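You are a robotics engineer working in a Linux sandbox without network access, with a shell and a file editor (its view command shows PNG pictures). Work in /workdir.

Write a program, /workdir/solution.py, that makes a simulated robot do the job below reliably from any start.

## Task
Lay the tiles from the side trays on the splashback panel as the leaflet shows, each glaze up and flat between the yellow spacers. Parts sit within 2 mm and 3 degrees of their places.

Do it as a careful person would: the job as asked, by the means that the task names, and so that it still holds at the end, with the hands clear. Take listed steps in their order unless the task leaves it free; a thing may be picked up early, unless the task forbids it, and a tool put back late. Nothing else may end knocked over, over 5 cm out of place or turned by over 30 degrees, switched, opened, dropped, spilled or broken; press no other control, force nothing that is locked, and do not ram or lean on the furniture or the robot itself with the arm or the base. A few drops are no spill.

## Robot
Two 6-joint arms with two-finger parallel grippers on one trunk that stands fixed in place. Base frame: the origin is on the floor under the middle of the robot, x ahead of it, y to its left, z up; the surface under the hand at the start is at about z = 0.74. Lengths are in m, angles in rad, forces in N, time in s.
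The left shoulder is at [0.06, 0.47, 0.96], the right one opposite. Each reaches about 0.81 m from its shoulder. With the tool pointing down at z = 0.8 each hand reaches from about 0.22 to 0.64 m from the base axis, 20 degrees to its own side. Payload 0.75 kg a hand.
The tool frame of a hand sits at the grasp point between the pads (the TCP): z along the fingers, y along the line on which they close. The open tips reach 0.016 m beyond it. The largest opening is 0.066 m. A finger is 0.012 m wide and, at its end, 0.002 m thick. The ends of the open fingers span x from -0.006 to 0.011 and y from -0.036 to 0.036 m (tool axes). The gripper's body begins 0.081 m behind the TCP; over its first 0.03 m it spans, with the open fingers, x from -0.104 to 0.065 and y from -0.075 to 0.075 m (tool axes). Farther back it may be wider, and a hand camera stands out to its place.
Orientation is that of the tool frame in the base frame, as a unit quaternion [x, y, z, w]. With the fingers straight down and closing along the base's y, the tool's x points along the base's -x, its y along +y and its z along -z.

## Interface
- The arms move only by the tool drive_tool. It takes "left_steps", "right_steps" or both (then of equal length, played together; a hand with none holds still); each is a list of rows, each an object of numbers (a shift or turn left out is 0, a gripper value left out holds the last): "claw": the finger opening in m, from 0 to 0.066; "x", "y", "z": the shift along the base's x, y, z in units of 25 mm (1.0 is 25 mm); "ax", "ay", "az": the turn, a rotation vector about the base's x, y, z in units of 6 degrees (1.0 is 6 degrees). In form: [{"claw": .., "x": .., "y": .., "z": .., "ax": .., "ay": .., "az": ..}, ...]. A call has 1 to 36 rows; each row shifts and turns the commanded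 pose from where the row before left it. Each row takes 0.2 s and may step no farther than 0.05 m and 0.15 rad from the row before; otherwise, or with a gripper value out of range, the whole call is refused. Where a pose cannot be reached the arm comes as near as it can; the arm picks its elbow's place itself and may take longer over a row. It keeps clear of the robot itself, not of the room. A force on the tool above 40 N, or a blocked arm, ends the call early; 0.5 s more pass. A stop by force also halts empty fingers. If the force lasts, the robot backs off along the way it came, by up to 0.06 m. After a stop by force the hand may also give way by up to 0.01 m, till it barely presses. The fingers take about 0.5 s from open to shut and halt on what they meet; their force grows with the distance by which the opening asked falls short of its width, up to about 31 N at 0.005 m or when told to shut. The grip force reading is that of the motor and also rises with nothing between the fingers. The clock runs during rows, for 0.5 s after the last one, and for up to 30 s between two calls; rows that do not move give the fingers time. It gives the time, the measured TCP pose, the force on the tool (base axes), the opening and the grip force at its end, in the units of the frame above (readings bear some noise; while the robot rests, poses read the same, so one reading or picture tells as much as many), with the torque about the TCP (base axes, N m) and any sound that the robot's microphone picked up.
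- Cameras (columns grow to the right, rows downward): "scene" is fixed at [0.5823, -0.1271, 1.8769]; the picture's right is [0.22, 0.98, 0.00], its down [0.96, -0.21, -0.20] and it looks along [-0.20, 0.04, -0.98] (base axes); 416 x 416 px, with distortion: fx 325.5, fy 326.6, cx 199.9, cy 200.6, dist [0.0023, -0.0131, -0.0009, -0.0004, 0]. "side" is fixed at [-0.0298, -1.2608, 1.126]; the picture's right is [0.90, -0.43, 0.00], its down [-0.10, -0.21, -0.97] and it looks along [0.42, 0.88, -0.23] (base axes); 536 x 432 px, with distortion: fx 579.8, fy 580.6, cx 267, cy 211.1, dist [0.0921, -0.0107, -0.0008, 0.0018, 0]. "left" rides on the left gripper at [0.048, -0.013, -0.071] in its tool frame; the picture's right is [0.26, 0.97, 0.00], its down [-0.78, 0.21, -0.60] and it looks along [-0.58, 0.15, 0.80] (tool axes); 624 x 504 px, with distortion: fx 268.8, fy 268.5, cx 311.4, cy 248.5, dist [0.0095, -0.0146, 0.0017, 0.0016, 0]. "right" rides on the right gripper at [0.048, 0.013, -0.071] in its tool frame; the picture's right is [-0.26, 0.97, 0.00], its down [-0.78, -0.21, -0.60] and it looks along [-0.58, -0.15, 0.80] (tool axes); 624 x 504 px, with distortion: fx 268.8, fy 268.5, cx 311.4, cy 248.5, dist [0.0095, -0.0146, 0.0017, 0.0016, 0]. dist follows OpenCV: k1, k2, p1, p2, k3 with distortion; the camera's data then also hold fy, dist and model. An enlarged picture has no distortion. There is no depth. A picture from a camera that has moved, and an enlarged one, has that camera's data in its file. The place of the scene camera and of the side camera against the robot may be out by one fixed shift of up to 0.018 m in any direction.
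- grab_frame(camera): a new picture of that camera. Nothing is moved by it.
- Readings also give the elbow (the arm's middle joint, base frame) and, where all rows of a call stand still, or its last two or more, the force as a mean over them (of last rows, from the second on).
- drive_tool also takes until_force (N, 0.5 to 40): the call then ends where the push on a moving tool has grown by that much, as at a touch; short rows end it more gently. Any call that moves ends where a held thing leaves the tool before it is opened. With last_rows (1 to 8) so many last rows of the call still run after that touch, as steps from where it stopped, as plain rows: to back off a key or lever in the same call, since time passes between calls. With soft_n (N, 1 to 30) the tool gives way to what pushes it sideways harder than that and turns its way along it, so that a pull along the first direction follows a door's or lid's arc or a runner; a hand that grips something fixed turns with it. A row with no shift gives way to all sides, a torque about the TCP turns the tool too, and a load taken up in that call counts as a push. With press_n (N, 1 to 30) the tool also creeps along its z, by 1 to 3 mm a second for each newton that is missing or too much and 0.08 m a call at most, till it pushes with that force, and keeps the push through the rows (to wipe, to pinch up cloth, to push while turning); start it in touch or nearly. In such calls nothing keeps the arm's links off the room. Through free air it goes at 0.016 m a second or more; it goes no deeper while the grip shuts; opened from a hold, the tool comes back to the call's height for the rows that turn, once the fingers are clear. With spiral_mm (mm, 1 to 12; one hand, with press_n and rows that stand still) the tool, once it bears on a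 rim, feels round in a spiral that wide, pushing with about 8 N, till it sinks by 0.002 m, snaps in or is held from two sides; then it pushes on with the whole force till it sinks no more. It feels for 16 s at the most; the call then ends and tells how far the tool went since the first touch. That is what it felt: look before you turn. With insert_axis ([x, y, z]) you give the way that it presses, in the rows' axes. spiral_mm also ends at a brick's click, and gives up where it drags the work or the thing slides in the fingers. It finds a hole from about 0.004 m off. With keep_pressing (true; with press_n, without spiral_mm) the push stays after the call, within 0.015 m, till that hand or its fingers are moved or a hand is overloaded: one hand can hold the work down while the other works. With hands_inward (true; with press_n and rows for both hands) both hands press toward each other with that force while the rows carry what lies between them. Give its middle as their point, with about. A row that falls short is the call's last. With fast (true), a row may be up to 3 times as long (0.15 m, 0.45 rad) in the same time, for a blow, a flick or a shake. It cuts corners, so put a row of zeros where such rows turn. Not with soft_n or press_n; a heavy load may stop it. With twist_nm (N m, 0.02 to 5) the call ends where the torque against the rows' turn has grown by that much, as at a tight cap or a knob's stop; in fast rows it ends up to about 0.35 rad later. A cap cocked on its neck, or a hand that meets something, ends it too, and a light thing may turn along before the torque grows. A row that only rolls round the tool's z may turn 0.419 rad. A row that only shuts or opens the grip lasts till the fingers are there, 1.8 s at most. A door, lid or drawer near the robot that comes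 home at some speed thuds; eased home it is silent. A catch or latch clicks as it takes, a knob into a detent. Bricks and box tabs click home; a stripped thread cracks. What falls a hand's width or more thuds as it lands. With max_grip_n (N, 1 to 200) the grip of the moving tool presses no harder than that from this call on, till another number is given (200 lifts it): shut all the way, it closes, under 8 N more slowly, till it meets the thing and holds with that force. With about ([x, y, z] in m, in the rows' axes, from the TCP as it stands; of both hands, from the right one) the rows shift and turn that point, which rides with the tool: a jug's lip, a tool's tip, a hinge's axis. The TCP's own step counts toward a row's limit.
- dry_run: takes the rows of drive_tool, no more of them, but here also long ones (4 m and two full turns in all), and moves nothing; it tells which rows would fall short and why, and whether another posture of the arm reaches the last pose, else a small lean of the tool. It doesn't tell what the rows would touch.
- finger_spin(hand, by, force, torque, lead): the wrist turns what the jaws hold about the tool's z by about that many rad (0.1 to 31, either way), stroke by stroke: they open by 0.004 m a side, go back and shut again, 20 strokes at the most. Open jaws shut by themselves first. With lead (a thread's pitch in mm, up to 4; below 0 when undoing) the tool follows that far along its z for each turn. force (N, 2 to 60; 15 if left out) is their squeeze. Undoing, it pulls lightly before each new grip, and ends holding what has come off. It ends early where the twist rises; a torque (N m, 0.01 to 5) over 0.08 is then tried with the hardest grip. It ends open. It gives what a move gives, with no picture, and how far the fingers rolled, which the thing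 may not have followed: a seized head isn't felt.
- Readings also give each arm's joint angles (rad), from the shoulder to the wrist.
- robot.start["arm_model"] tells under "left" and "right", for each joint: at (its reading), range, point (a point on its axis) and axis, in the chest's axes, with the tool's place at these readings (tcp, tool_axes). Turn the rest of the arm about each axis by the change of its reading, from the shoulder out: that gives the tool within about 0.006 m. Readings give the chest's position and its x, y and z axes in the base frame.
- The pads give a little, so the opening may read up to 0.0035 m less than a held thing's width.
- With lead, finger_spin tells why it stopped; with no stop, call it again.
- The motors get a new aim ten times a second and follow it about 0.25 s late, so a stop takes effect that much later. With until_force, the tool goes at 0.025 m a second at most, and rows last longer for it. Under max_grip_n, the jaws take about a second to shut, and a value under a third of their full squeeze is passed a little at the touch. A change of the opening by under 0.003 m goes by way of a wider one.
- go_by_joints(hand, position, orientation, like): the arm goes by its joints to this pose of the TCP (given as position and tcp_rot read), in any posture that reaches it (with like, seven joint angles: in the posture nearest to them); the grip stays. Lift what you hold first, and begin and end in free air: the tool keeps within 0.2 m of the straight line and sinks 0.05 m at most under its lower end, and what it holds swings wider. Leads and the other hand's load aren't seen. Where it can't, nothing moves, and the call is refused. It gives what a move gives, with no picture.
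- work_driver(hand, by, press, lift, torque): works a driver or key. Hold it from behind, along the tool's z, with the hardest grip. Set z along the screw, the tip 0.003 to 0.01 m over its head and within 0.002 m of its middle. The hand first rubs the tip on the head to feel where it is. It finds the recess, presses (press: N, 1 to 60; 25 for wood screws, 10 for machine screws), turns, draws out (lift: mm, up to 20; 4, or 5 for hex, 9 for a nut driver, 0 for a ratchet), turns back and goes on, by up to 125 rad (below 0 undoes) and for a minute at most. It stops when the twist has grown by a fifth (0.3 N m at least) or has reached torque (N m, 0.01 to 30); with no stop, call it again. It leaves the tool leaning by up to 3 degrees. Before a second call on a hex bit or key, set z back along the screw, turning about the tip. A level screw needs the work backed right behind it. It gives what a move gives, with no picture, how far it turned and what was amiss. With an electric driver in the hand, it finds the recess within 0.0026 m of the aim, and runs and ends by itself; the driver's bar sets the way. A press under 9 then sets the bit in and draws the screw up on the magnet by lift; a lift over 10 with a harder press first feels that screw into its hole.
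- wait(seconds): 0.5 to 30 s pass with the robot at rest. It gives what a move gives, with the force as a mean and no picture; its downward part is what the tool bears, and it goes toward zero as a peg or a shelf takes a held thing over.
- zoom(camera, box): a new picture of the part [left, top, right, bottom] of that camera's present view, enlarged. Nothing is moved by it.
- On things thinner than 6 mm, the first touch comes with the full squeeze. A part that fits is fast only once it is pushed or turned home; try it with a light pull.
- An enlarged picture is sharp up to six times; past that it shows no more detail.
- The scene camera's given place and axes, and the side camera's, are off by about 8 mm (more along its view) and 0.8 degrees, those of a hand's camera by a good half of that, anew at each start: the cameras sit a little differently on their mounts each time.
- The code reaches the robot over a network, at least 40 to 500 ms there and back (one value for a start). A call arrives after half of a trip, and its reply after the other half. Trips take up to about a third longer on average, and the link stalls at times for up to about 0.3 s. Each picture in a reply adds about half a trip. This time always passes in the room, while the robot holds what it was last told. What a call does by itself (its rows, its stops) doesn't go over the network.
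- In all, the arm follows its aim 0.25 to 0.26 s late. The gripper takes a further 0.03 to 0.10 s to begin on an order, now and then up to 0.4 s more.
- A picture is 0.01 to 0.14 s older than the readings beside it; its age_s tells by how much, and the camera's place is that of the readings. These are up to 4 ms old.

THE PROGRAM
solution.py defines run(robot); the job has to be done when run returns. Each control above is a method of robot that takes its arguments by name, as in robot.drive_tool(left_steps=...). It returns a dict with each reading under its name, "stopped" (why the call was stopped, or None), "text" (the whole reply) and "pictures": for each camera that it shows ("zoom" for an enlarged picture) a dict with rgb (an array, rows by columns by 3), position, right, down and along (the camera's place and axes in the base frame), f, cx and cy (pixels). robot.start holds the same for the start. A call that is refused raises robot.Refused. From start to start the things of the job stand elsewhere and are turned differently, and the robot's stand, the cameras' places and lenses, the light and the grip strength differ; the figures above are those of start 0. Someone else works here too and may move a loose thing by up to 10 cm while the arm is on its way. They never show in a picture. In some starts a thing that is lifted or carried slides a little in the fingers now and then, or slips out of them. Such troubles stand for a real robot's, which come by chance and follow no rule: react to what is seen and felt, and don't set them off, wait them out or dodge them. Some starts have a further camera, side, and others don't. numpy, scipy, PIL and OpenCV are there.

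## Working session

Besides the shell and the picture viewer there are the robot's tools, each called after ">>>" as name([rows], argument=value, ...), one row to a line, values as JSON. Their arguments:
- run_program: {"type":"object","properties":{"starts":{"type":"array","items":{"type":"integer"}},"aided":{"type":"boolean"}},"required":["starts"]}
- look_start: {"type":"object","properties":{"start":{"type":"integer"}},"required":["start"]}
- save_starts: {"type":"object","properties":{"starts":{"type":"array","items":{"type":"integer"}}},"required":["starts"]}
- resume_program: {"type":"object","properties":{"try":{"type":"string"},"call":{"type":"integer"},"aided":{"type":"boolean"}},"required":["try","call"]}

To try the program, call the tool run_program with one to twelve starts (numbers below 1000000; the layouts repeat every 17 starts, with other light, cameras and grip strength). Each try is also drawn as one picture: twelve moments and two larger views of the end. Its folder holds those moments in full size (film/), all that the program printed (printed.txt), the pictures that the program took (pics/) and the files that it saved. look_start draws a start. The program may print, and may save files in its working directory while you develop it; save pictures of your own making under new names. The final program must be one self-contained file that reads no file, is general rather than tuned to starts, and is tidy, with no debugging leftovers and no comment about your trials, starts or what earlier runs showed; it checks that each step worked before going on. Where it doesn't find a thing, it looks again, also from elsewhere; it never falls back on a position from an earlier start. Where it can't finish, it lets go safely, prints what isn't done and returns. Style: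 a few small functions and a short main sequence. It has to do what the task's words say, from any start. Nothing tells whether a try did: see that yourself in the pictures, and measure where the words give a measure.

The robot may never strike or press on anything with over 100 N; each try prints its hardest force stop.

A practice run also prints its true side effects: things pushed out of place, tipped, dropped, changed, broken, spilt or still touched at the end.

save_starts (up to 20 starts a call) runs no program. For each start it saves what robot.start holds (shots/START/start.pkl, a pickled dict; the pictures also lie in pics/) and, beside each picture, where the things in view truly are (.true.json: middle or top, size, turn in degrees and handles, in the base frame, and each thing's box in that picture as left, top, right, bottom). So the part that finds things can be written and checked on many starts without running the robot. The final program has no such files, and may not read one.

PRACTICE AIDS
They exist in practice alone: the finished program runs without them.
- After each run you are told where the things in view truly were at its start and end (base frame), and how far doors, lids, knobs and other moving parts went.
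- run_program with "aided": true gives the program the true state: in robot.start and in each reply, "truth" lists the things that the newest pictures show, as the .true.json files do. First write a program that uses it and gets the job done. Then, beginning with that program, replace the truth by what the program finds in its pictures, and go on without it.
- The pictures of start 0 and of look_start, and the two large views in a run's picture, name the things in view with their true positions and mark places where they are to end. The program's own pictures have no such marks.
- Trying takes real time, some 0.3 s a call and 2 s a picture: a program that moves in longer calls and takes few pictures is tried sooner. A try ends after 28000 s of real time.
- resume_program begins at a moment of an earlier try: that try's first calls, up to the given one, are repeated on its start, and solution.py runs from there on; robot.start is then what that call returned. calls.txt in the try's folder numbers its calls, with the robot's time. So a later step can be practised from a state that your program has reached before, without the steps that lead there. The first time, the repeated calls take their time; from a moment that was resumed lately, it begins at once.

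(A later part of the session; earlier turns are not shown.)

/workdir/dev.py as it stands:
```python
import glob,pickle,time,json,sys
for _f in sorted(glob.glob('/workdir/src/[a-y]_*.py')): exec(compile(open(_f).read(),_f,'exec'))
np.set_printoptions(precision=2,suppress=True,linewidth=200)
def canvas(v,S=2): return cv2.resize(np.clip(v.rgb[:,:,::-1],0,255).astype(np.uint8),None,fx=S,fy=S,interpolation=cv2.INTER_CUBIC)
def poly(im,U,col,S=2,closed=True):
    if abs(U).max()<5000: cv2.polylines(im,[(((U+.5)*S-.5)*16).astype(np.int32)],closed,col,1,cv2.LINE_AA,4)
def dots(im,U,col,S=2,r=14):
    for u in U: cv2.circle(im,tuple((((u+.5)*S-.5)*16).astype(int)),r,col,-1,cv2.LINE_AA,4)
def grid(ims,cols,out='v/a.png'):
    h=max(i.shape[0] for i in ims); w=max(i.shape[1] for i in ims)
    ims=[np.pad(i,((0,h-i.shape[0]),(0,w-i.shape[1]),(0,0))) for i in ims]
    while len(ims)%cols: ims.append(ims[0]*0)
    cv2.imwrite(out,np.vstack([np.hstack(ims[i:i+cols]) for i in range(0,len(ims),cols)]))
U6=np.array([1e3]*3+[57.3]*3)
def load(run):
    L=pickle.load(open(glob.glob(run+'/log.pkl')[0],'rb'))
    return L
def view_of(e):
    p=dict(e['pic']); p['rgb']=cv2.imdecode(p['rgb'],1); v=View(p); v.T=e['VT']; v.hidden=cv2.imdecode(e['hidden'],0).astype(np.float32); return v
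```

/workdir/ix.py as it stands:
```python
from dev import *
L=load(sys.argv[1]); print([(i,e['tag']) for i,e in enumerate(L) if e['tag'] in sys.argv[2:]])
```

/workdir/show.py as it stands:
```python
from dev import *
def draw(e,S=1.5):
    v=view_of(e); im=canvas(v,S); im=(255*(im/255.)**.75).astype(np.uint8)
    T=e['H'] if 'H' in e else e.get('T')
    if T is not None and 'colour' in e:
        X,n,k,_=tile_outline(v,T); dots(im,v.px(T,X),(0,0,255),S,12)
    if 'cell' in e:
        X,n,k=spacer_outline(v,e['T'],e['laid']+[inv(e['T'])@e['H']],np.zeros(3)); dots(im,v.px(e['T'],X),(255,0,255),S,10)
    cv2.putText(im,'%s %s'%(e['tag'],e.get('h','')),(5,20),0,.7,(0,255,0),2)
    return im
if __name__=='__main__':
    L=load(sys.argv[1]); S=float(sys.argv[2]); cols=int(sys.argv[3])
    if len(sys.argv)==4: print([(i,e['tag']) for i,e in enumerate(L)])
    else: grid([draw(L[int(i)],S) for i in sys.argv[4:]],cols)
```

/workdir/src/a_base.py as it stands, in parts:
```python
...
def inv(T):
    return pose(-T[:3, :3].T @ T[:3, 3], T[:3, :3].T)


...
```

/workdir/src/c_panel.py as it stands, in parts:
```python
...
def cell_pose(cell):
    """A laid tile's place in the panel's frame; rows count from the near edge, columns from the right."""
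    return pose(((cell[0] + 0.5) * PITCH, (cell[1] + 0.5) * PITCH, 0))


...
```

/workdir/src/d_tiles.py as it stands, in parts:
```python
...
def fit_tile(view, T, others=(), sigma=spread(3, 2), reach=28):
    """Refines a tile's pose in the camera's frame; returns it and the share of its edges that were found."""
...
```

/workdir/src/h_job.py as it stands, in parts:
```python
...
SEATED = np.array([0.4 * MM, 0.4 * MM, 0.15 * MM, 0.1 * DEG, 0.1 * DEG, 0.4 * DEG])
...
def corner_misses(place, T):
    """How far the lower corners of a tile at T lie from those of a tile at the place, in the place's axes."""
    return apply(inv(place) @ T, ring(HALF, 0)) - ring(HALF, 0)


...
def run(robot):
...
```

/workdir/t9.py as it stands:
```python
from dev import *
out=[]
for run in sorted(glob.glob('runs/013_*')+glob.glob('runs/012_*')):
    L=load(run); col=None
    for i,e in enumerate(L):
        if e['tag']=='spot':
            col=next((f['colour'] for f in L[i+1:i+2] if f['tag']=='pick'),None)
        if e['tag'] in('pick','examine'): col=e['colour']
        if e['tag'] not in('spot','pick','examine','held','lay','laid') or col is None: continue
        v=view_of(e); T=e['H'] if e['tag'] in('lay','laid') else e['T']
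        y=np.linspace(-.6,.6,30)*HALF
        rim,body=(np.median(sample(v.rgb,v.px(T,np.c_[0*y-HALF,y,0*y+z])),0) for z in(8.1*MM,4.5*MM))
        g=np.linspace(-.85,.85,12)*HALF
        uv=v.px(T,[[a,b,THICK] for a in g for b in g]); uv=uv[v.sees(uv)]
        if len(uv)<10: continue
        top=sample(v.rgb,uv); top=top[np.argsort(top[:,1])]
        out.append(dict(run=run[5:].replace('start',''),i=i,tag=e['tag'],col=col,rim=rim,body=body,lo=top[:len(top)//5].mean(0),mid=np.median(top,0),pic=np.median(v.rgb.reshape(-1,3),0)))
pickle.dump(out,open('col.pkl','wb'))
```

```bash
cd /workdir && cat > t12.py <<'EOF'
from dev import *
from multiprocessing import Pool
cv2.setNumThreads(1)
def job(run):
    L=load(run); out=[]
    for i,e in enumerate(L):
        if e['tag']!='laid': continue
        v=view_of(e); C=cell_pose(e['cell']); P=e['T']; nb=[inv(C)@X for X in e['laid']]
        r=[]
        for sg,reach in ((SEATED,8),(np.array([.5,.5,.4,.25,.25,.5])/U6,8),(np.array([.7,.7,.7,.4,.4,.6])/U6,10),(np.array([3,3,2.5,4,4,2])/U6,28)):
            T,s=fit_tile(v,P@C,nb,sg,reach); m=corner_misses(P@C,T)*1e3
            r.append('%.2f(%.1f %.1f %.1f)'%(s,abs(m[:,:2]).max(),m[:,2].max(),np.ptp(m[:,2])))
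        if float(r[0][:4])<.78 or float(r[3][:4])>float(r[0][:4])+.12: out.append('%s %d %s %s'%(run[5:],i,e['cell'],'  '.join(r)))
    return out
with Pool(2) as p:
    for o in p.map(job,[r for r in sorted(glob.glob('runs/01[345]_*')) if glob.glob(r+'/log.pkl')]):
        for l in o: print(l)
EOF
python3 t12.py
```

```text
013_start13 20 (2, 4) 0.82(0.3 0.1 0.0)  0.88(0.4 0.2 0.1)  0.93(0.4 0.2 0.2)  0.97(0.4 0.3 0.2)
013_start2 114 (1, 4) 0.75(0.4 -0.0 0.0)  0.83(0.3 -0.2 0.0)  0.86(0.4 -0.3 0.1)  0.85(0.5 -0.4 0.7)
014_start0 105 (1, 2) 0.71(0.2 0.0 0.0)  0.72(0.2 0.1 0.0)  0.86(0.4 -0.2 0.1)  0.88(0.7 -0.3 0.6)
014_start2 126 (1, 5) 0.75(0.2 -0.1 0.0)  0.88(0.7 -0.3 0.2)  0.85(0.8 -0.4 0.3)  0.85(0.8 -0.3 0.7)
014_start2 191 (0, 4) 0.56(0.4 0.1 0.0)  0.56(0.3 0.2 0.0)  0.56(0.2 0.3 0.0)  0.73(0.7 1.4 2.0)
014_start2 236 (0, 0) 0.43(0.1 0.0 0.0)  0.44(0.1 0.0 0.0)  0.46(0.2 0.1 0.0)  0.98(4.7 5.6 5.9)
015_start11 27 (2, 3) 0.22(0.6 0.0 0.0)  0.22(0.7 0.1 0.0)  0.22(0.8 0.2 0.0)  0.48(2.3 2.8 2.0)
015_start11 32 (2, 3) 0.24(0.5 0.0 0.0)  0.24(0.6 0.1 0.0)  0.24(0.7 0.3 0.0)  0.49(2.1 5.3 2.7)
015_start11 49 (2, 5) 0.34(0.4 -0.0 0.0)  0.35(0.5 0.0 0.0)  0.52(0.6 0.7 0.2)  0.99(5.3 5.6 5.6)
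015_start12 50 (2, 2) 0.29(0.2 0.0 0.0)  0.36(0.4 0.0 0.0)  0.33(0.4 0.6 0.1)  1.00(4.1 5.2 5.2)
015_start12 55 (2, 2) 0.12(0.4 0.0 0.0)  0.23(0.6 0.2 0.0)  0.26(0.6 0.4 0.0)  0.99(4.4 4.7 4.8)
015_start12 65 (2, 2) 0.33(0.2 0.0 0.0)  0.34(0.2 0.0 0.0)  0.47(0.8 -0.3 0.0)  1.00(4.7 4.8 5.0)
015_start12 196 (1, 0) 0.48(0.3 -0.0 0.0)  0.48(0.3 -0.0 0.0)  0.48(0.3 -0.0 0.1)  0.98(3.6 4.8 5.4)
015_start12 201 (1, 0) 0.25(0.1 0.0 0.0)  0.40(0.9 0.2 0.0)  0.47(0.9 0.9 0.0)  0.92(4.1 4.1 4.8)
015_start12 216 (0, 4) 0.39(0.6 0.0 0.0)  0.45(0.7 0.2 0.0)  0.49(0.8 0.3 0.0)  1.00(4.9 5.2 5.1)
015_start12 221 (0, 4) 0.65(0.4 0.0 0.0)  0.66(0.3 0.2 0.0)  0.65(0.3 0.3 0.0)  0.99(4.9 5.2 5.7)
015_start12 265 (0, 2) 0.17(0.2 0.0 0.0)  0.27(0.6 0.1 0.0)  0.39(1.7 0.3 0.1)  1.00(5.4 5.3 5.4)
015_start12 270 (0, 2) 0.26(0.2 0.0 0.0)  0.36(0.3 0.1 0.0)  0.42(1.6 0.3 0.1)  1.00(5.4 5.0 5.1)
015_start14 36 (2, 3) 0.17(0.2 -0.0 0.0)  0.26(0.7 0.5 0.0)  0.61(2.0 -0.6 0.1)  1.00(3.8 5.3 0.3)
015_start14 41 (2, 3) 0.26(0.3 0.0 0.0)  0.27(0.3 0.1 0.0)  0.30(0.4 0.2 0.0)  1.00(3.7 5.1 0.5)
015_start14 55 (2, 2) 0.17(0.1 -0.0 0.0)  0.19(0.3 -0.1 0.0)  0.36(0.9 -0.7 0.1)  1.00(5.7 5.6 5.3)
015_start14 60 (2, 2) 0.54(0.3 0.0 0.0)  0.64(0.5 0.2 0.0)  0.67(0.6 0.4 0.0)  0.78(5.2 4.2 5.0)
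015_start14 128 (1, 3) 0.30(0.6 0.1 0.0)  0.34(0.8 0.4 0.0)  0.36(0.8 0.5 0.0)  0.93(3.2 4.6 4.8)
015_start14 133 (1, 3) 0.29(0.2 0.0 0.0)  0.29(0.2 0.1 0.0)  0.35(0.9 0.5 0.1)  1.00(3.1 4.2 4.5)
015_start14 182 (1, 0) 0.36(0.2 -0.0 0.0)  0.39(0.2 -0.1 0.0)  0.37(0.4 -0.3 0.1)  0.73(1.9 3.5 4.5)
015_start14 187 (1, 0) 0.34(0.4 0.0 0.0)  0.43(0.5 0.1 0.0)  0.56(1.0 0.5 0.0)  0.88(1.1 5.3 1.1)
015_start5 229 (0, 1) 0.23(0.2 -0.0 0.0)  0.33(0.6 0.1 0.0)  0.56(1.1 1.2 0.2)  0.98(2.7 4.8 4.9)
015_start5 234 (0, 1) 0.26(0.3 0.0 0.0)  0.52(0.9 0.1 0.0)  0.57(1.1 0.2 0.0)  0.79(2.7 4.0 4.6)
015_start5 247 (0, 0) 0.43(0.4 0.0 0.0)  0.45(0.5 0.2 0.0)  0.61(2.5 0.5 0.1)  0.79(3.3 4.9 5.1)
015_start5 252 (0, 0) 0.21(0.2 0.0 0.0)  0.26(0.3 0.1 0.0)  0.28(0.5 0.4 0.1)  0.94(3.3 4.5 4.3)
```

```bash
cd /workdir && tail -12 runs/014_start2/notes.txt | sed -E 's/ +/ /g' | cut -c1-160; python3 ix.py runs/014_start2 laid end | tail -c 200; python3 - <<'EOF'
from show import *
L=load('runs/014_start2')
ims=[draw(L[i],1.0) for i in (191,236)]
e=L[-1]; v=view_of(e); ims.append(cv2.resize(canvas(v,1),(504,504)))
ims.append(draw(L[190],1.0))
grid(ims,2)
EOF
```

```text
 pick 0 1.00 [ 0.63 -0.03 2.38] [ 0.06 -0.14 -0.04] white [85. 91. 84.] [65. 61. 47.] [1.3, 1.5, 5.3]
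 pick 1 0.99 [ 0.21 -0.3 1.17] [-0.09 -0.14 -0.11] white [85. 92. 84.] [66. 62. 49.] [-8.4, -8.6, 10.3]
 held 1.00 1.00 [-0.15 0.08 1.47 0.42 0.11 -0.09] depth 5.3 0.0471
 held 0.97 0.00 [-0.01 0.02 -0. 0.04 -0.01 0.01] depth 5.3 0.0471
 lay 0 roll 0 panel 0.94 [ 1. 0.88 100. ] [-0.49 0.82 -2.52 -0.12 0.21 -0.1 ] aside 0.86 above 1.1 [1.3, 1.2, 5.1] 0.799
 held 1.00 0.00 [-0.01 0. -0.01 0.04 0.01 -0.01] depth 5.3 0.0471
 lay 1 roll 0 panel 0.81 [ 1. 0.62 118. ] [-0.38 -0.66 -2.3 0.28 -0.16 0.17] aside 0.73 above 1.4 [1.1, 1.5, 3.7] 0.825
 held 0.99 0.00 [-0.02 -0.01 -0.01 -0.01 0.06 0.01] depth 5.3 0.0471
 lay 2 roll 0 panel 0.81 [ 1. 0.61 127. ] [-0.03 0.14 -0.43 -0.12 0.19 0. ] aside 0.14 above 3.2 [0.3, 0.2, 3.7] 0.845
 level 0.93 [-0.28 -0.46 -0. -0.01 -0.02 0.13]
 laid 0.93 panel 0.93 [ 0.99 0.88 71. ] [-0.28 -0.46 -0. -0.01 -0.02 0.13] white
survey 0 unshown []
aid'), (97, 'laid'), (105, 'laid'), (117, 'laid'), (126, 'laid'), (139, 'laid'), (150, 'laid'), (158, 'laid'), (191, 'laid'), (207, 'laid'), (227, 'laid'), (236, 'laid'), (244, 'laid'), (248, 'end')]
```

View /workdir/v/a.png

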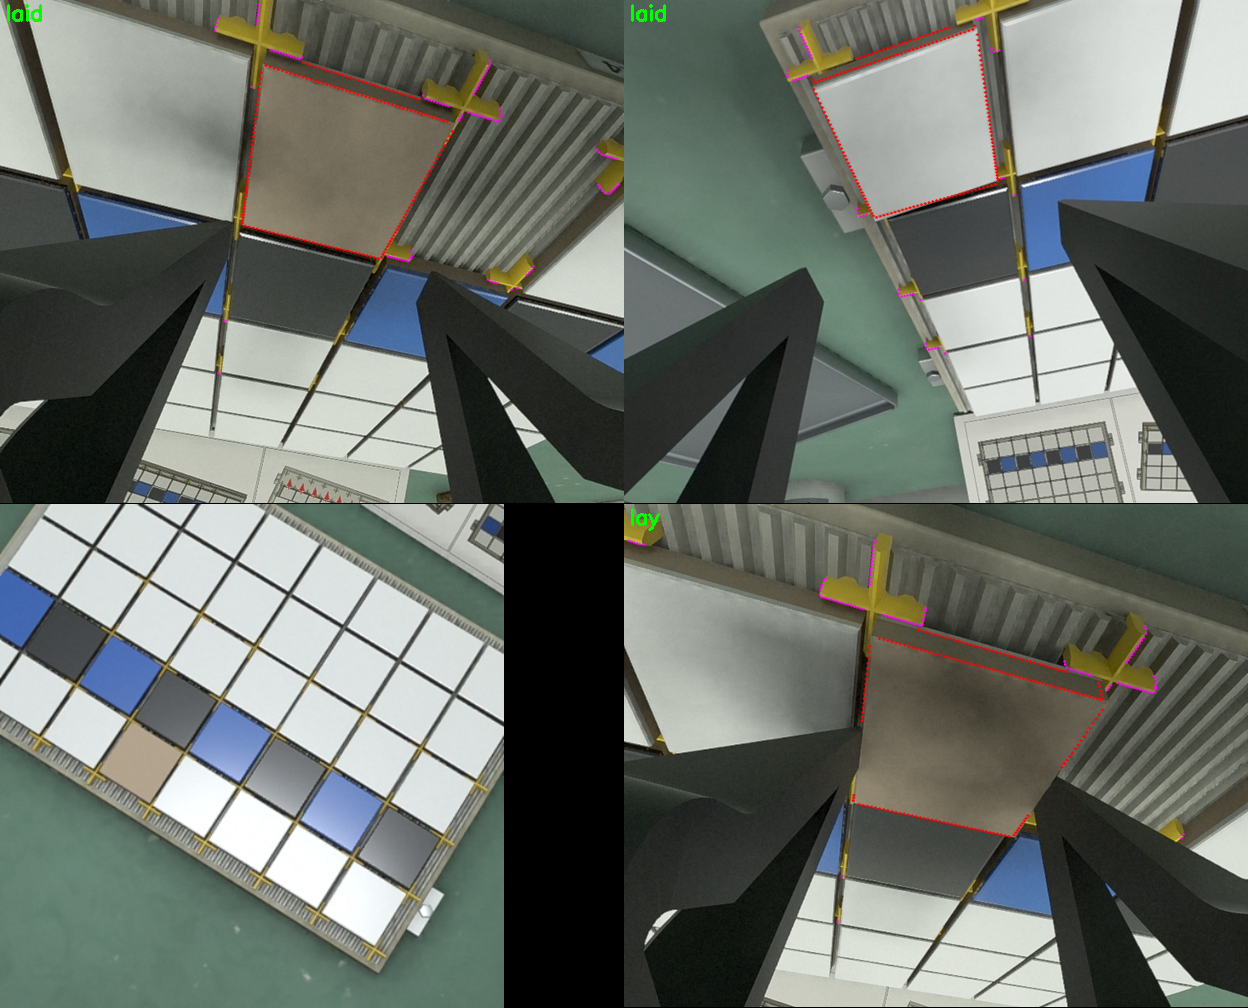

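```bash
cd /workdir && python3 - <<'EOF'
from show import *
L=load('runs/014_start2')
print([(i,e['tag']) for i,e in enumerate(L) if 158<=i<=191])
EOF
awk '/MOVE \(0, 4\)/{f=1} /MOVE \(0, 1\)/{f=0} f' runs/014_start2/notes.txt | sed -E 's/ +/ /g; s/\[ /[/g' | cut -c1-170
```

```text
[(158, 'laid'), (159, 'spot'), (160, 'pick'), (161, 'pick'), (162, 'held'), (163, 'survey'), (164, 'survey'), (165, 'survey'), (166, 'examine'), (167, 'spot'), (168, 'pick'), (169, 'pick'), (170, 'survey'), (171, 'survey'), (172, 'survey'), (173, 'examine'), (174, 'spot'), (175, 'pick'), (176, 'pick'), (177, 'pick'), (178, 'survey'), (179, 'survey'), (180, 'survey'), (181, 'examine'), (182, 'spot'), (183, 'pick'), (184, 'pick'), (185, 'pick'), (186, 'held'), (187, 'lay'), (188, 'lay'), (189, 'lay'), (190, 'lay'), (191, 'laid')]
MOVE (0, 4) white right stage [487.5 -324.16 18. ] lean 18 back 1 t 899.7
 spot 1.00 [-0.3 -0.91 0.09 0.13 -0.18 0.06] 0.42
 pick 0 1.00 [-0.38 0.76 1.87] [0.19 0.17 0.02] white [61. 64. 61.] [46. 42. 34.] [1.8, -0.1, 4.3]
 pick 1 1.00 [-0.35 -0.3 -0. ] [-0.08 -0.16 0.02] white [50. 52. 50.] [38. 34. 28.] [0.6, -0.2, 4.8]
 held 1.00 0.00 [0.09 -0.03 0.2 -0.12 0.03 -0.08] depth 5.2 0.0471
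TROUBLE stopped in row 12 (right hand): the held thing left the tool; the commanded pose is now the measured one 922.6
survey 4 whi*0.318,-0.043(0.68 1.36 0.80) unshown []
MOVE (0, 4) white left direct [317.65 -42.66 -57. ] lean 18 back 1 t 863.0
 examine 0.77 [3.97 -1.45 -3.13 -0.08 1.6 -0.89]
 on panel [-93.65 115.5 -20.13 0.71 1.51 -57.63]
MOVE (0, 4) white left direct [318.6 -46.78 -57.89] lean 18 back 1 t 941.5
 spot 0.78 [0.13 -0.14 -0.32 -0.1 -0.32 -0.02] 0.83
 pick 0 0.74 [-1.68 0.21 0.36] [-0.41 -0.09 -0.25] white [98. 90. 71.] [61. 59. 45.] [0.4, -3.6, 4.7]
 pick 1 0.73 [-1.31 -0.11 1.21] [0.13 0.04 0.08] white [95. 87. 69.] [60. 58. 44.] [-0.7, 0.1, 5.2]
TROUBLE a tile slipped out of the fingers 960.0
TROUBLE in clear_hands stopped in row 1 (left hand): the held thing left the tool; the commanded pose is now the measured one
survey 4 whi*0.318,-0.041(0.69 1.36 0.80) unshown []
MOVE (0, 4) white left direct [317.65 -41.16 33. ] lean 14 back 2 t 970.1
 examine 0.79 [1.5 0.04 -4.09 -0.27 1.81 0.01]
 on panel [-93.4 121.98 -21.09 -0.79 1.68 33.27]
MOVE (0, 4) white left direct [318.88 -40.31 33.01] lean 18 back 1 t 981.1
 spot 0.78 [-0.29 -0.08 -0.06 0.42 -0.26 0.08] 0.93
 pick 0 0.75 [0.08 -0.27 -0. ] [-0.1 -0.35 -0.01] white [66. 61. 46.] [34. 33. 24.] [3.7, -8.4, 3.1]
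 pick 1 0.70 [0.97 -2. 3.11] [0.03 -0.03 -0.04] white [67. 61. 47.] [35. 35. 25.] [1.7, -5.1, 4.2]
 pick 2 0.64 [-0.82 4.51 -3.57] [0.18 0.02 0.1 ] white [66. 61. 47.] [36. 35. 26.] [-7.6, 18.9, 4.5]
TROUBLE a tile was lost from sight 1008.4
survey 4 whi*0.318,-0.041(0.69 1.36 0.80) unshown []
MOVE (0, 4) white left direct [317.65 -41.16 -57. ] lean 18 back 1 t 1017.9
 examine 0.77 [3.74 -2.5 -3.07 -0.24 1.63 0.2 ]
 on panel [-94.66 116.63 -20.07 0.58 1.61 -56.54]
MOVE (0, 4) white left direct [317.59 -45.65 -56.8 ] lean 18 back 1 t 1028.7
 spot 0.77 [-0.27 0.08 0.54 -0.34 0.53 -0.07] 0.14
 pick 0 0.74 [0.89 0.42 0.45] [-0.34 0.48 -0.06] white [94. 86. 68.] [59. 56. 43.] [-3.7, 6.5, 3.9]
 pick 1 0.71 [0.09 -0.43 2.76] [-0.04 0.27 0.08] white [104. 96. 76.] [67. 64. 50.] [0.6, -1.6, 4.6]
 pick 2 0.72 [1.14 0.33 0.45] [-0.19 0.07 -0.08] white [94. 87. 68.] [61. 59. 46.] [1.7, -2.7, 3.9]
 held 0.62 0.62 [-0.08 -0.14 0.19 0.09 -0.07 0.28] depth 4.7 0.0471
 held 0.57 0.69 [-0.03 -0.01 0.02 -0.01 -0.01 0.04] depth 4.8 0.0471
 lay 0 roll 0 panel 0.91 [0.99 0.84 134. ] [-1.64 0.05 -1.07 0.87 0.1 0.08] aside 1.68 above 2.3 [-2.8, 2.3, 3.8] 0.955
 held 0.62 0.62 [-0.03 -0. 0.03 0.01 -0.01 0.01] depth 4.8 0.0471
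 lay 1 roll 0 panel 0.95 [1. 0.9 116. ] [0.11 -1.67 0.17 -0.25 -0.44 -0.35] aside 1.81 above 3.4 [0.8, -2.2, 4.2] 0.974
 held 0.59 0.66 [-0.02 -0.04 0.01 0.02 0.02 0.01] depth 4.8 0.0471
 lay 2 roll 0 panel 0.88 [1. 0.76 103. ] [0.32 1.17 0.02 0.36 0.36 0.35] aside 1.32 above 3.3 [-4.6, 5.7, 4.7] 0.995
 held 0.60 0.59 [-0.02 -0.04 0.02 0.01 -0.01 0.03] depth 4.8 0.0471
 lay 3 roll 0 panel 0.89 [1. 0.78 112. ] [0. -0.41 1.11 -0.2 -0.47 0.13] aside 0.47 above 4.3 [2.4, -1.8, 3.7] 0.988
 level 0.56 [0.35 -0.02 0.06 -0. -0.01 -0. ]
 laid 0.73 panel 0.87 [0.99 0.75 82. ] [0.67 0. 0.23 -0.04 1.75 -0.03] white
```

```bash
cd /workdir && sed -i "s#glob.glob('runs/013_\*')+glob.glob('runs/012_\*')#[r for r in glob.glob('runs/01[345]_*') if glob.glob(r+'/log.pkl')]#" t9.py && python3 t9.py && cat > t9b.py <<'EOF'
from dev import *
O=pickle.load(open('col.pkl','rb'))
f=lambda o:(o['mid'][2]/o['mid'][0])/(o['body'][2]/o['body'][0])
for tag in('examine','pick','held'):
  for col in('white','black'):
    S=[o for o in O if o['tag']==tag and o['col']==col and not(o['run']=='014_2' and 166<=o['i']<=191)]
    print(tag,col,len(S),'top/body B/R',np.percentile([f(o) for o in S],[0,1,5,50,100]),'top B/R',np.percentile([o['mid'][2]/o['mid'][0] for o in S],[0,1,5,50,100]))
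print([(o['tag'],round(float(f(o)),2),round(float(o['mid'][2]/o['mid'][0]),2)) for o in O if o['run']=='014_2' and 166<=o['i']<=191])
print([(o['run'],o['i'],o['tag'],round(float(f(o)),2),round(float(o['mid'][2]/o['mid'][0]),2)) for o in O if f(o)<1.15 and o['tag'] in('examine','pick','held') and not(o['run']=='014_2' and 166<=o['i']<=191)])
EOF
python3 t9b.py; grep -h "^survey" runs/01[345]_*/notes.txt | grep -oE "\([0-9.]+ [0-9.]+ [0-9.]+\)" | tr -d '()' | awk '{print $3}' | sort -n | uniq -c | head -14 | paste -s
```

```text
examine white 55 top/body B/R [1.   1.   1.2  1.33 1.46] top B/R [0.9  0.92 0.93 0.98 1.04]
examine black 26 top/body B/R [0.99 1.06 1.24 1.34 1.47] top B/R [0.93 0.93 0.94 1.01 1.09]
pick white 587 top/body B/R [1.   1.2  1.23 1.33 3.13] top B/R [0.89 0.9  0.9  0.98 2.  ]
pick black 211 top/body B/R [1.23 1.24 1.27 1.36 1.48] top B/R [0.86 0.88 0.93 1.01 1.09]
held white 233 top/body B/R [1.21 1.22 1.25 1.33 1.46] top B/R [0.88 0.89 0.9  0.98 1.04]
held black 84 top/body B/R [1.23 1.23 1.27 1.34 1.47] top B/R [0.88 0.92 0.94 1.01 1.1 ]
[('examine', 1.01, 0.74), ('spot', 0.99, 0.73), ('pick', 0.98, 0.73), ('pick', 0.99, 0.73), ('examine', 1.07, 0.72), ('spot', 1.03, 0.72), ('pick', 1.02, 0.73), ('pick', 1.02, 0.73), ('pick', 1.01, 0.73), ('examine', 1.02, 0.74), ('spot', 1.01, 0.73), ('pick', 0.98, 0.72), ('pick', 0.98, 0.73), ('pick', 0.97, 0.72), ('held', 1.0, 0.73), ('lay', 0.98, 0.72), ('lay', 1.0, 0.72), ('lay', 1.03, 0.73), ('lay', 1.03, 0.73), ('laid', 1.04, 0.73)]
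[('013_0', 149, 'examine', 0.99, 1.09), ('013_13', 47, 'pick', 1.0, 1.06), ('013_5', 26, 'pick', 1.0, 1.09), ('014_2', 43, 'pick', 1.0, 1.09), ('014_6', 40, 'pick', 1.0, 1.06), ('015_11', 94, 'examine', 0.92, 2.42), ('015_11', 96, 'pick', 0.84, 1.38), ('015_11', 97, 'pick', 1.14, 1.56), ('015_14', 229, 'examine', 1.0, 1.03), ('015_14', 236, 'examine', 1.0, 1.03)]
      3 0.80	      8 0.94	      5 0.95	      3 0.96	     14 0.97	     20 0.98	     58 0.99	     56 1.00	     26 1.01	     41 1.02	     31 1.03	    110 1.04	    286 1.05	      4 1.06
```

```bash
cd /workdir && python3 - <<'EOF'
from dev import *
ims=[cv2.imread('shots/%d/pics/000_scene.png'%i) for i in (0,2,7,11,12,16)]
grid(ims,3)
EOF
```

```text
(no output)
```

View /workdir/v/a.png

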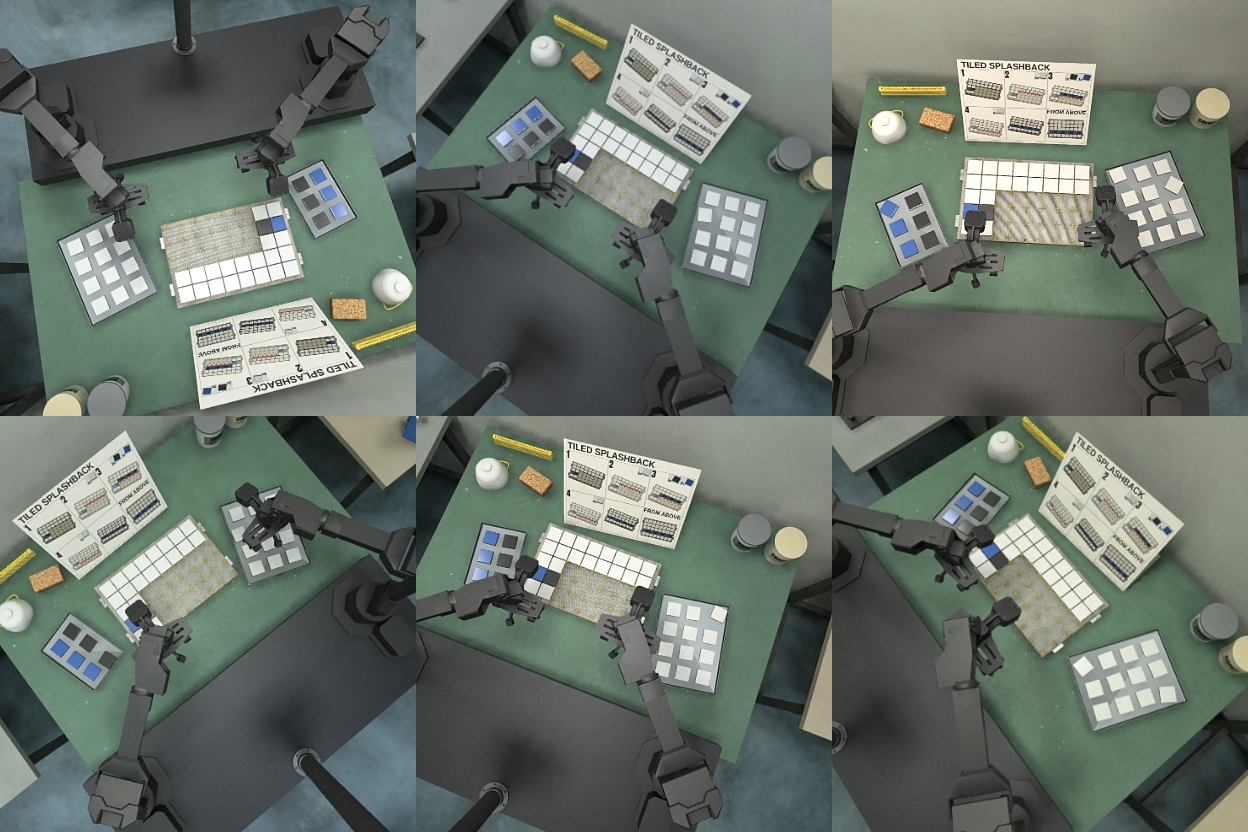

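```bash
cd /workdir && ls && wc -l src/* && cat mk.sh && cat src/a_base.py src/b_view.py src/c_panel.py
```

```text
__pycache__
a.py
col.pkl
ctx.sh
dbg.py
dev.py
e1.py
e2.py
e3.py
e3lib.py
e4.py
e5.py
fing.py
geo.py
ix.py
m.py
mk.sh
mont.py
mounts.pkl
old_tiles.py
pics
runs
sab.py
sh2.py
shots
show.py
solution.py
src
src_013
start0
t1.py
t10.py
t11.py
t12.py
t13.py
t2.py
t3.py
t4.py
t5.py
t6.py
t7.py
t8.py
t9.py
t9b.py
t_fing.py
t_fit.py
t_geo.py
t_geo2.py
t_panel.py
t_pitch.py
t_prof.py
t_tiles.py
t_z.py
tr.py
v
x0.py
x1.py
   65 src/a_base.py
  118 src/b_view.py
  143 src/c_panel.py
  151 src/d_tiles.py
  258 src/e_arm.py
  125 src/f_site.py
  110 src/g_plan.py
  295 src/h_job.py
 1265 total
#!/bin/bash
cd /workdir; cat src/[a-y]_*.py dbg.py $@ > solution.py; python3 -m py_compile solution.py
"""Lays the tiles of the two side trays on the splashback panel, row by row as the leaflet shows."""
import contextlib
import itertools

import cv2
import numpy as np
from scipy.spatial.transform import Rotation

MM = 0.001
DEG = np.pi / 180
TABLE_Z, TRAY_Z, BED_Z = 0.740, 0.744, 0.761
HALF, THICK, BEVEL, GLAZE = 24 * MM, 10 * MM, 1 * MM, 3 * MM
PITCH = 51.5 * MM
# A spacer's bar: half length, half width, half width of its ridge, height of shoulder and ridge.
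BAR = np.array([10, 1.22, 0.35, 2.8, 5.0]) * MM
TIP_Z = 16 * MM
SPACERS = np.array([[i * PITCH, j * PITCH, 0] for i in range(4) for j in range(7)])


# ---------------------------------------------------------------- poses

def rot(v):
    return cv2.Rodrigues(np.asarray(v, float))[0]


def rvec(R):
    return Rotation.from_matrix(R).as_rotvec()


def pose(p=(0, 0, 0), R=np.eye(3)):
    T = np.eye(4)
    T[:3, :3], T[:3, 3] = R, p
    return T


def flat(x, y, z, yaw=0.0):
    return pose((x, y, z), rot([0, 0, yaw]))


def inv(T):
    return pose(-T[:3, :3].T @ T[:3, 3], T[:3, :3].T)


def apply(T, X):
    return np.asarray(X) @ T[:3, :3].T + T[:3, 3]


def twist(T):
    return np.r_[T[:3, 3], rvec(T[:3, :3])]


def untwist(v):
    return pose(v[:3], rot(v[3:]))


def raised(T, dz):
    return pose((0, 0, dz)) @ T


def yaw_of(T):
    return np.arctan2(T[1, 0] - T[0, 1], T[0, 0] + T[1, 1])


def norm(v):
    return np.linalg.norm(v, axis=-1)


# ---------------------------------------------------------------- pictures

class View:
    """A picture with its lens; T is the camera's place as given with it."""

    def __init__(self, pic):
        self.rgb = pic["rgb"].astype(np.float32)
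        self.size = np.array(self.rgb.shape[1::-1])
        self.f = np.array([pic["f"], pic.get("fy", pic["f"])])
        self.c = np.array([pic["cx"], pic["cy"]])
        self.dist = pic.get("dist")
        u, _, vt = np.linalg.svd(np.c_[pic["right"], pic["down"], pic["along"]])
        self.T = pose(pic["position"], u @ vt)
        self.yellow = (self.rgb[..., 0] + self.rgb[..., 1]) / 2 - self.rgb[..., 2]
        self.tones = np.dstack([self.rgb.mean(2), 2.5 * (self.rgb[..., 0] - self.rgb[..., 2])])
        self.hidden = np.zeros(self.rgb.shape[:2], np.float32)
        self.spacer_mask = cv2.dilate(self.yellow_mask().astype(np.float32), np.ones((7, 7)))

    def px(self, T, X):
        """Pixels of the points X of a thing whose pose in the camera's frame is T."""
        C = apply(T, X)
        p = C[..., :2] / np.maximum(C[..., 2:], 2 * MM)
        if self.dist is not None:
            k1, k2, p1, p2, k3 = self.dist
            x, y = np.clip(p[..., 0], -2, 2), np.clip(p[..., 1], -2, 2)
            r = np.minimum(x * x + y * y, 2.5)
            p = p * (1 + r * (k1 + r * (k2 + r * k3)))[..., None] + np.stack(
                [2 * p1 * x * y + p2 * (r + 2 * x * x), p1 * (r + 2 * y * y) + 2 * p2 * x * y], -1)
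        return p * self.f + self.c

    def on_plane(self, T, uv, z):
        """Where the rays of these pixels meet the level z of a thing at T."""
        C = inv(T)
        ray = np.c_[(uv - self.c) / self.f, np.ones(len(uv))] @ C[:3, :3].T
        return C[:3, 3] + ray * ((z - C[2, 3]) / np.minimum(ray[:, 2], -0.02))[:, None]

    def sees(self, uv, margin=3):
        inside = ((uv > margin) & (uv < self.size - 1 - margin)).all(-1)
        return inside & (sample(self.hidden, uv) < 0.01)

    def yellow_mask(self):
        grey = np.percentile(self.yellow, 30)
        red, green = self.rgb[..., 0], self.rgb[..., 1]
        return (self.yellow - grey > 25 + 0.22 * green) & (red > 0.85 * green) & (red < 1.5 * green)


def sample(img, uv):
    """The picture's values at pixels uv of any shape."""
    pts = np.clip(uv, -1e4, 1e4).reshape(-1, 2).astype(np.float32)
    count = len(pts)
    pts = np.pad(pts, ((0, 1024 - count % 1024), (0, 0))).reshape(-1, 1024, 2)
    out = cv2.remap(img, pts, None, cv2.INTER_LINEAR, borderMode=cv2.BORDER_REPLICATE)
    return out.reshape((-1,) + img.shape[2:])[:count].reshape(uv.shape[:-1] + img.shape[2:])


def depth_inside(poly, uv):
    """How far the pixels lie inside a convex polygon (below 0 outside)."""
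    d = np.roll(poly, -1, 0) - poly
    n = np.c_[-d[:, 1], d[:, 0]] / np.maximum(norm(d), 1e-9)[:, None]
    return ((uv[:, None] - poly) * n).sum(-1).min(1)


def hull_of(uv):
    return cv2.convexHull(uv.astype(np.float32), returnPoints=False)[:, 0]


def edge_points(view, T, segments, spacing):
    """Points along 3D segments, their segment numbers, and the picture's normals there."""
    segments = np.asarray(segments).reshape(-1, 2, 3)
    ends = view.px(T, segments)
    d = ends[:, 1] - ends[:, 0]
    count = np.minimum(norm(d) // spacing, 60).astype(int)
    k = np.repeat(np.arange(len(segments)), count)
    t = (np.arange(len(k)) - np.repeat(np.cumsum(count) - count, count) + 0.7) / (count[k] + 0.4)
    X = segments[k, 0] + t[:, None] * (segments[k, 1] - segments[k, 0])
    return X, k, np.c_[d[k, 1], -d[k, 0]] / np.maximum(norm(d[k]), 1e-9)[:, None]


def slopes(img, uv, n, reach, along=1.5):
    """Offsets along the normals, and the picture's slope at each of them."""
    s = np.arange(-reach - 1.5, reach + 1.6, 0.5)
    pts = uv[:, None] + s[:, None] * n[:, None]
    side = along * np.c_[-n[:, 1], n[:, 0]][:, None]
    profile = (sample(img, pts) + sample(img, pts + side) + sample(img, pts - side)) / 3
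    return s[2:-2], profile[:, 4:] - profile[:, :-4]


def peaks(s, strength):
    """Offset and height of the best peak in each row, with a preference for the nearer."""
    mid = strength[:, 1:-1]
    top = (mid >= strength[:, :-2]) & (mid > strength[:, 2:])
    i = (mid * top * (1 - 0.5 * (s[1:-1] / s[-1]) ** 2)).argmax(1)
    row = np.arange(len(i))
    a, b, c = (strength[row, i + k] for k in range(3))
    shift = 0.25 * (a - c) / np.minimum(a - 2 * b + c, -1e-6)
    return s[i + 1] + np.clip(shift, -0.25, 0.25), b * top[row, i]


def jacobian(view, T, X, n):
    """How the points X move along the picture's normals n as their thing shifts and turns."""
    uv = view.px(T, X)
    return np.stack([((view.px(T @ untwist(e), X) - uv) * n).sum(1) / 1e-5 for e in np.eye(6) * 1e-5], 1)


def align(view, T, X, n, goal, weight, scale, prior, sigma):
    """Shifts the pose till the points X fall on their goals, measured along n; returns pose and misses."""
    for _ in range(5):
        miss, J = ((goal - view.px(T, X)) * n).sum(1), jacobian(view, T, X, n)
        w = weight / (1 + (miss / scale) ** 2) ** 2 / (2 * np.maximum(scale, 1.0)) ** 2
        H = (J.T * w) @ J + np.diag(1 / sigma ** 2)
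        T = T @ untwist(np.linalg.solve(H, J.T @ (w * miss) + twist(inv(T) @ prior) / sigma ** 2))
    return T, ((goal - view.px(T, X)) * n).sum(1)


def spread(shift, turn):
    return np.r_[np.ones(3) * shift * MM, np.ones(3) * turn * DEG]


# ---------------------------------------------------------------- the panel

def cell_pose(cell):
    """A laid tile's place in the panel's frame; rows count from the near edge, columns from the right."""
    return pose(((cell[0] + 0.5) * PITCH, (cell[1] + 0.5) * PITCH, 0))


def spacer_bars():
    length, width, ridge, shoulder, height = BAR
    bar = np.array([[a * length, b * w, z] for w, z in ((width, 0), (width, shoulder), (ridge, height))
                    for a in (-1, 1) for b in (-1, 1)])
    return bar, bar[:, [1, 0, 2]]


def behind_tiles(T, X, tiles, margin=0.8 * MM):
    """Which of the points X a tile hides from the camera; T and the tiles' poses share a frame."""
    hidden = np.zeros(len(X), bool)
    low, high = np.array([-HALF, -HALF, 0]) - margin, np.array([HALF, HALF, THICK]) + margin
    for tile in tiles:
        P, eye = apply(inv(tile), X), inv(T @ tile)[:3, 3]
        d = eye - P
        d[abs(d) < 1e-9] = 1e-9
        a, b = (low - P) / d, (high - P) / d
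        enter, leave = np.minimum(a, b).max(1), np.maximum(a, b).min(1)
        hidden |= (leave > np.maximum(enter, 0)) & (enter < 1)
    return hidden


def spacer_outline(view, T, tiles, origin):
    """Visible points on the spacers' outlines, with normals and spacer numbers."""
    parts = [(np.zeros((0, 3)), np.zeros((0, 2)), np.zeros(0, int))]
    centres = view.px(T, SPACERS - origin)
    near = (apply(T, SPACERS - origin)[:, 2] > 0.025) & (abs(centres - view.size / 2) < view.size / 2 + 30).all(1)
    for number in np.flatnonzero(near):
        bars = [bar + SPACERS[number] - origin for bar in spacer_bars()]
        uvs = [view.px(T, bar) for bar in bars]
        hulls = [hull_of(uv) for uv in uvs]
        for a, b in ((0, 1), (1, 0)):
            pairs = [(i, j) for i, j in zip(hulls[a], np.roll(hulls[a], -1)) if max(i, j) > 3]
            X, _, n = edge_points(view, T, bars[a][np.array(pairs)], 3.0)
            keep = depth_inside(uvs[b][hulls[b]], view.px(T, X)) < -2.5
            parts.append((X[keep], n[keep], np.full(keep.sum(), number)))
    X, n, number = (np.concatenate(part) for part in zip(*parts))
    keep = view.sees(view.px(T, X)) & ~behind_tiles(T, X, [pose(-origin) @ tile for tile in tiles])
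    return X[keep], n[keep], number[keep]


def spacer_marks(view, T, tiles, origin, reach):
    """Points on the spacers' outlines with their normals, the edges found for them, weights and spacer numbers."""
    X, n, number = spacer_outline(view, T, tiles, origin)
    uv = view.px(T, X)
    s, slope = slopes(view.yellow, uv, n, reach, 1.0)
    offset, height = peaks(s, -slope)
    return X, n, uv + offset[:, None] * n, np.clip((height - 12) / 25, 0, 1), number


def joint_marks(view, T, laid, tiles, origin, reach):
    """The same for the edges of the nearest laid tiles, which weigh less for the play that tiles have."""
    marks = []
    for tile in sorted(laid, key=lambda tile: norm(tile[:3, 3] - origin - [0.02, 0, 0]))[:8]:
        others = [inv(tile) @ other for other in tiles if 0 < norm(other[:3, 3] - tile[:3, 3]) < 0.15]
        edges = tile_edges(view, T @ pose(-origin) @ tile, others, reach)
        if edges is not None:
            X, (offset, strength) = apply(tile, edges[0]) - origin, peaks(*edges[2:])
            marks.append((X, edges[1], view.px(T, X) + offset[:, None] * edges[1], strength ** 2 / 4, np.full(len(X), -1)))
    return marks


def fit_panel(view, T, laid, others, origin):
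    """Refines the panel's pose in the camera's frame; returns it and the share of edges that were found."""
    T = prior = T @ pose(origin)
    tiles = list(laid) + list(others)
    for reach in (18, 9, 4, 2.5, 2):
        marks = [spacer_marks(view, T, tiles, origin, reach)]
        if reach < 9 or len(marks[0][0]) < 20:
            marks += joint_marks(view, T, laid, tiles, origin, min(reach + 3, 9))
        X, n, goal, weight, number = (np.concatenate(part) for part in zip(*marks))
        scale = np.where(number < 0, 2.5, max(reach / 2.5, 0.7))
        T, miss = align(view, T, X, n, goal, weight, scale, prior, spread(10, 1.2))
    spacers, joints = (abs(miss) < 1.2) & (weight > 0.2), (abs(miss) < 3) & (weight > 0.02)
    shares = [found.mean() for found, least in ((spacers[number >= 0], 20), (joints[number < 0], 60)) if len(found) > least]
    view.shares = np.array(shares + [(number >= 0).sum()])  #DBG
    return T @ pose(-origin), np.mean(shares or 0)


def yellow_blobs(view, T):
    """Middles of the spacer-sized yellow patches, in the frame of a level thing at T."""
    mask = cv2.morphologyEx(view.yellow_mask().astype(np.uint8), cv2.MORPH_CLOSE, np.ones((3, 3)))
    _, _, stats, middles = cv2.connectedComponentsWithStats(mask)
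    X = view.on_plane(T, middles[1:], 3 * MM)
    extent = stats[1:, 2:4].max(1) * apply(T, X)[:, 2] / view.f[0]
    keep = (extent > 2.5 * MM) & (extent < 40 * MM) & (stats[1:, 4] >= 4)
    return X[keep], middles[1:][keep]


def find_panel(view):
    """The panel's pose in the base frame, from the spacers in a picture of the scene camera; or None."""
    blobs = yellow_blobs(view, inv(view.T) @ pose((0, 0, BED_Z)))[0] @ [1, 1j, 0]
    steps = (blobs[:, None] - blobs).ravel()
    steps = steps[abs(abs(steps) - PITCH) < 5 * MM]
    if len(steps) < 20:
        return None
    grid = SPACERS @ [1, 1j, 0]
    turned = grid * np.exp(1j * np.angle((steps ** 4).sum()) / 4)
    origins = (blobs[:, None] - turned).ravel()
    gaps = abs(origins[:, None, None] + turned[:, None] - blobs)
    best = gaps[np.minimum(gaps.min(2), 12 * MM).sum(1).argmin()]
    found = best.min(1) < 8 * MM
    rows, columns = found.reshape(4, 7).sum(1), found.reshape(4, 7).sum(0)
    if found.sum() < 16 or min(rows[0], rows[-1]) < 2 or min(columns[0], columns[-1]) < 1:
        return None
    a, b = grid[found], blobs[best.argmin(1)[found]]
    yaw = np.angle(((b - b.mean()) * np.conj(a - a.mean())).sum())
    origin = b.mean() - a.mean() * np.exp(1j * yaw)
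    return flat(origin.real, origin.imag, BED_Z, yaw)


def pair_spacers(view, T, uv, tops):
    """Refines the pose by pairing each yellow patch with the nearest spacer."""
    prior = T
    for gate in np.array([22, 16, 10, 7]) * MM:
        gaps = norm(view.on_plane(T, uv, 3 * MM)[:, None] - tops)
        keep = gaps.min(1) < gate
        X, n = np.repeat(tops[gaps.argmin(1)[keep]], 2, 0), np.tile(np.eye(2), (keep.sum(), 1))
        scale = 0.4 * gate * view.f[0] / norm(T[:3, 3])
        T, _ = align(view, T, X, n, np.repeat(uv[keep], 2, 0), 40.0, scale, prior, spread(10, 3))
    return T


def match_spacers(view, T, tiles, origin, limit):
    """Coarse pose of the panel, up to limit from T: the one that leaves fewest spacers and yellow patches unpaired."""
    uv, tops, tries = yellow_blobs(view, T)[1], SPACERS + [0, 0, 3 * MM], [(np.inf, T)]
    steps = np.arange(-(limit // 0.015), limit // 0.015 + 1) * 0.015
    for x, y in itertools.product(steps, repeat=2) if len(uv) else ():
        P = pair_spacers(view, T @ pose(origin + [x, y, 0]), uv, tops - origin) @ pose(-origin)
        gaps = np.minimum(norm(view.on_plane(P, uv, 3 * MM)[:, None] - tops), 10 * MM)
        shown = view.sees(view.px(P, tops), 8) & ~behind_tiles(P, tops + [0, 0, 2 * MM], tiles, 0)
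        moved = norm(apply(P, origin) - apply(T, origin))
        if moved < 1.3 * limit:
            tries.append((gaps.min(1).sum() + (gaps.min(0) - 4 * MM)[shown].clip(0).sum() + 0.1 * moved, P))
    return min(tries, key=lambda t: t[0])[1]
```

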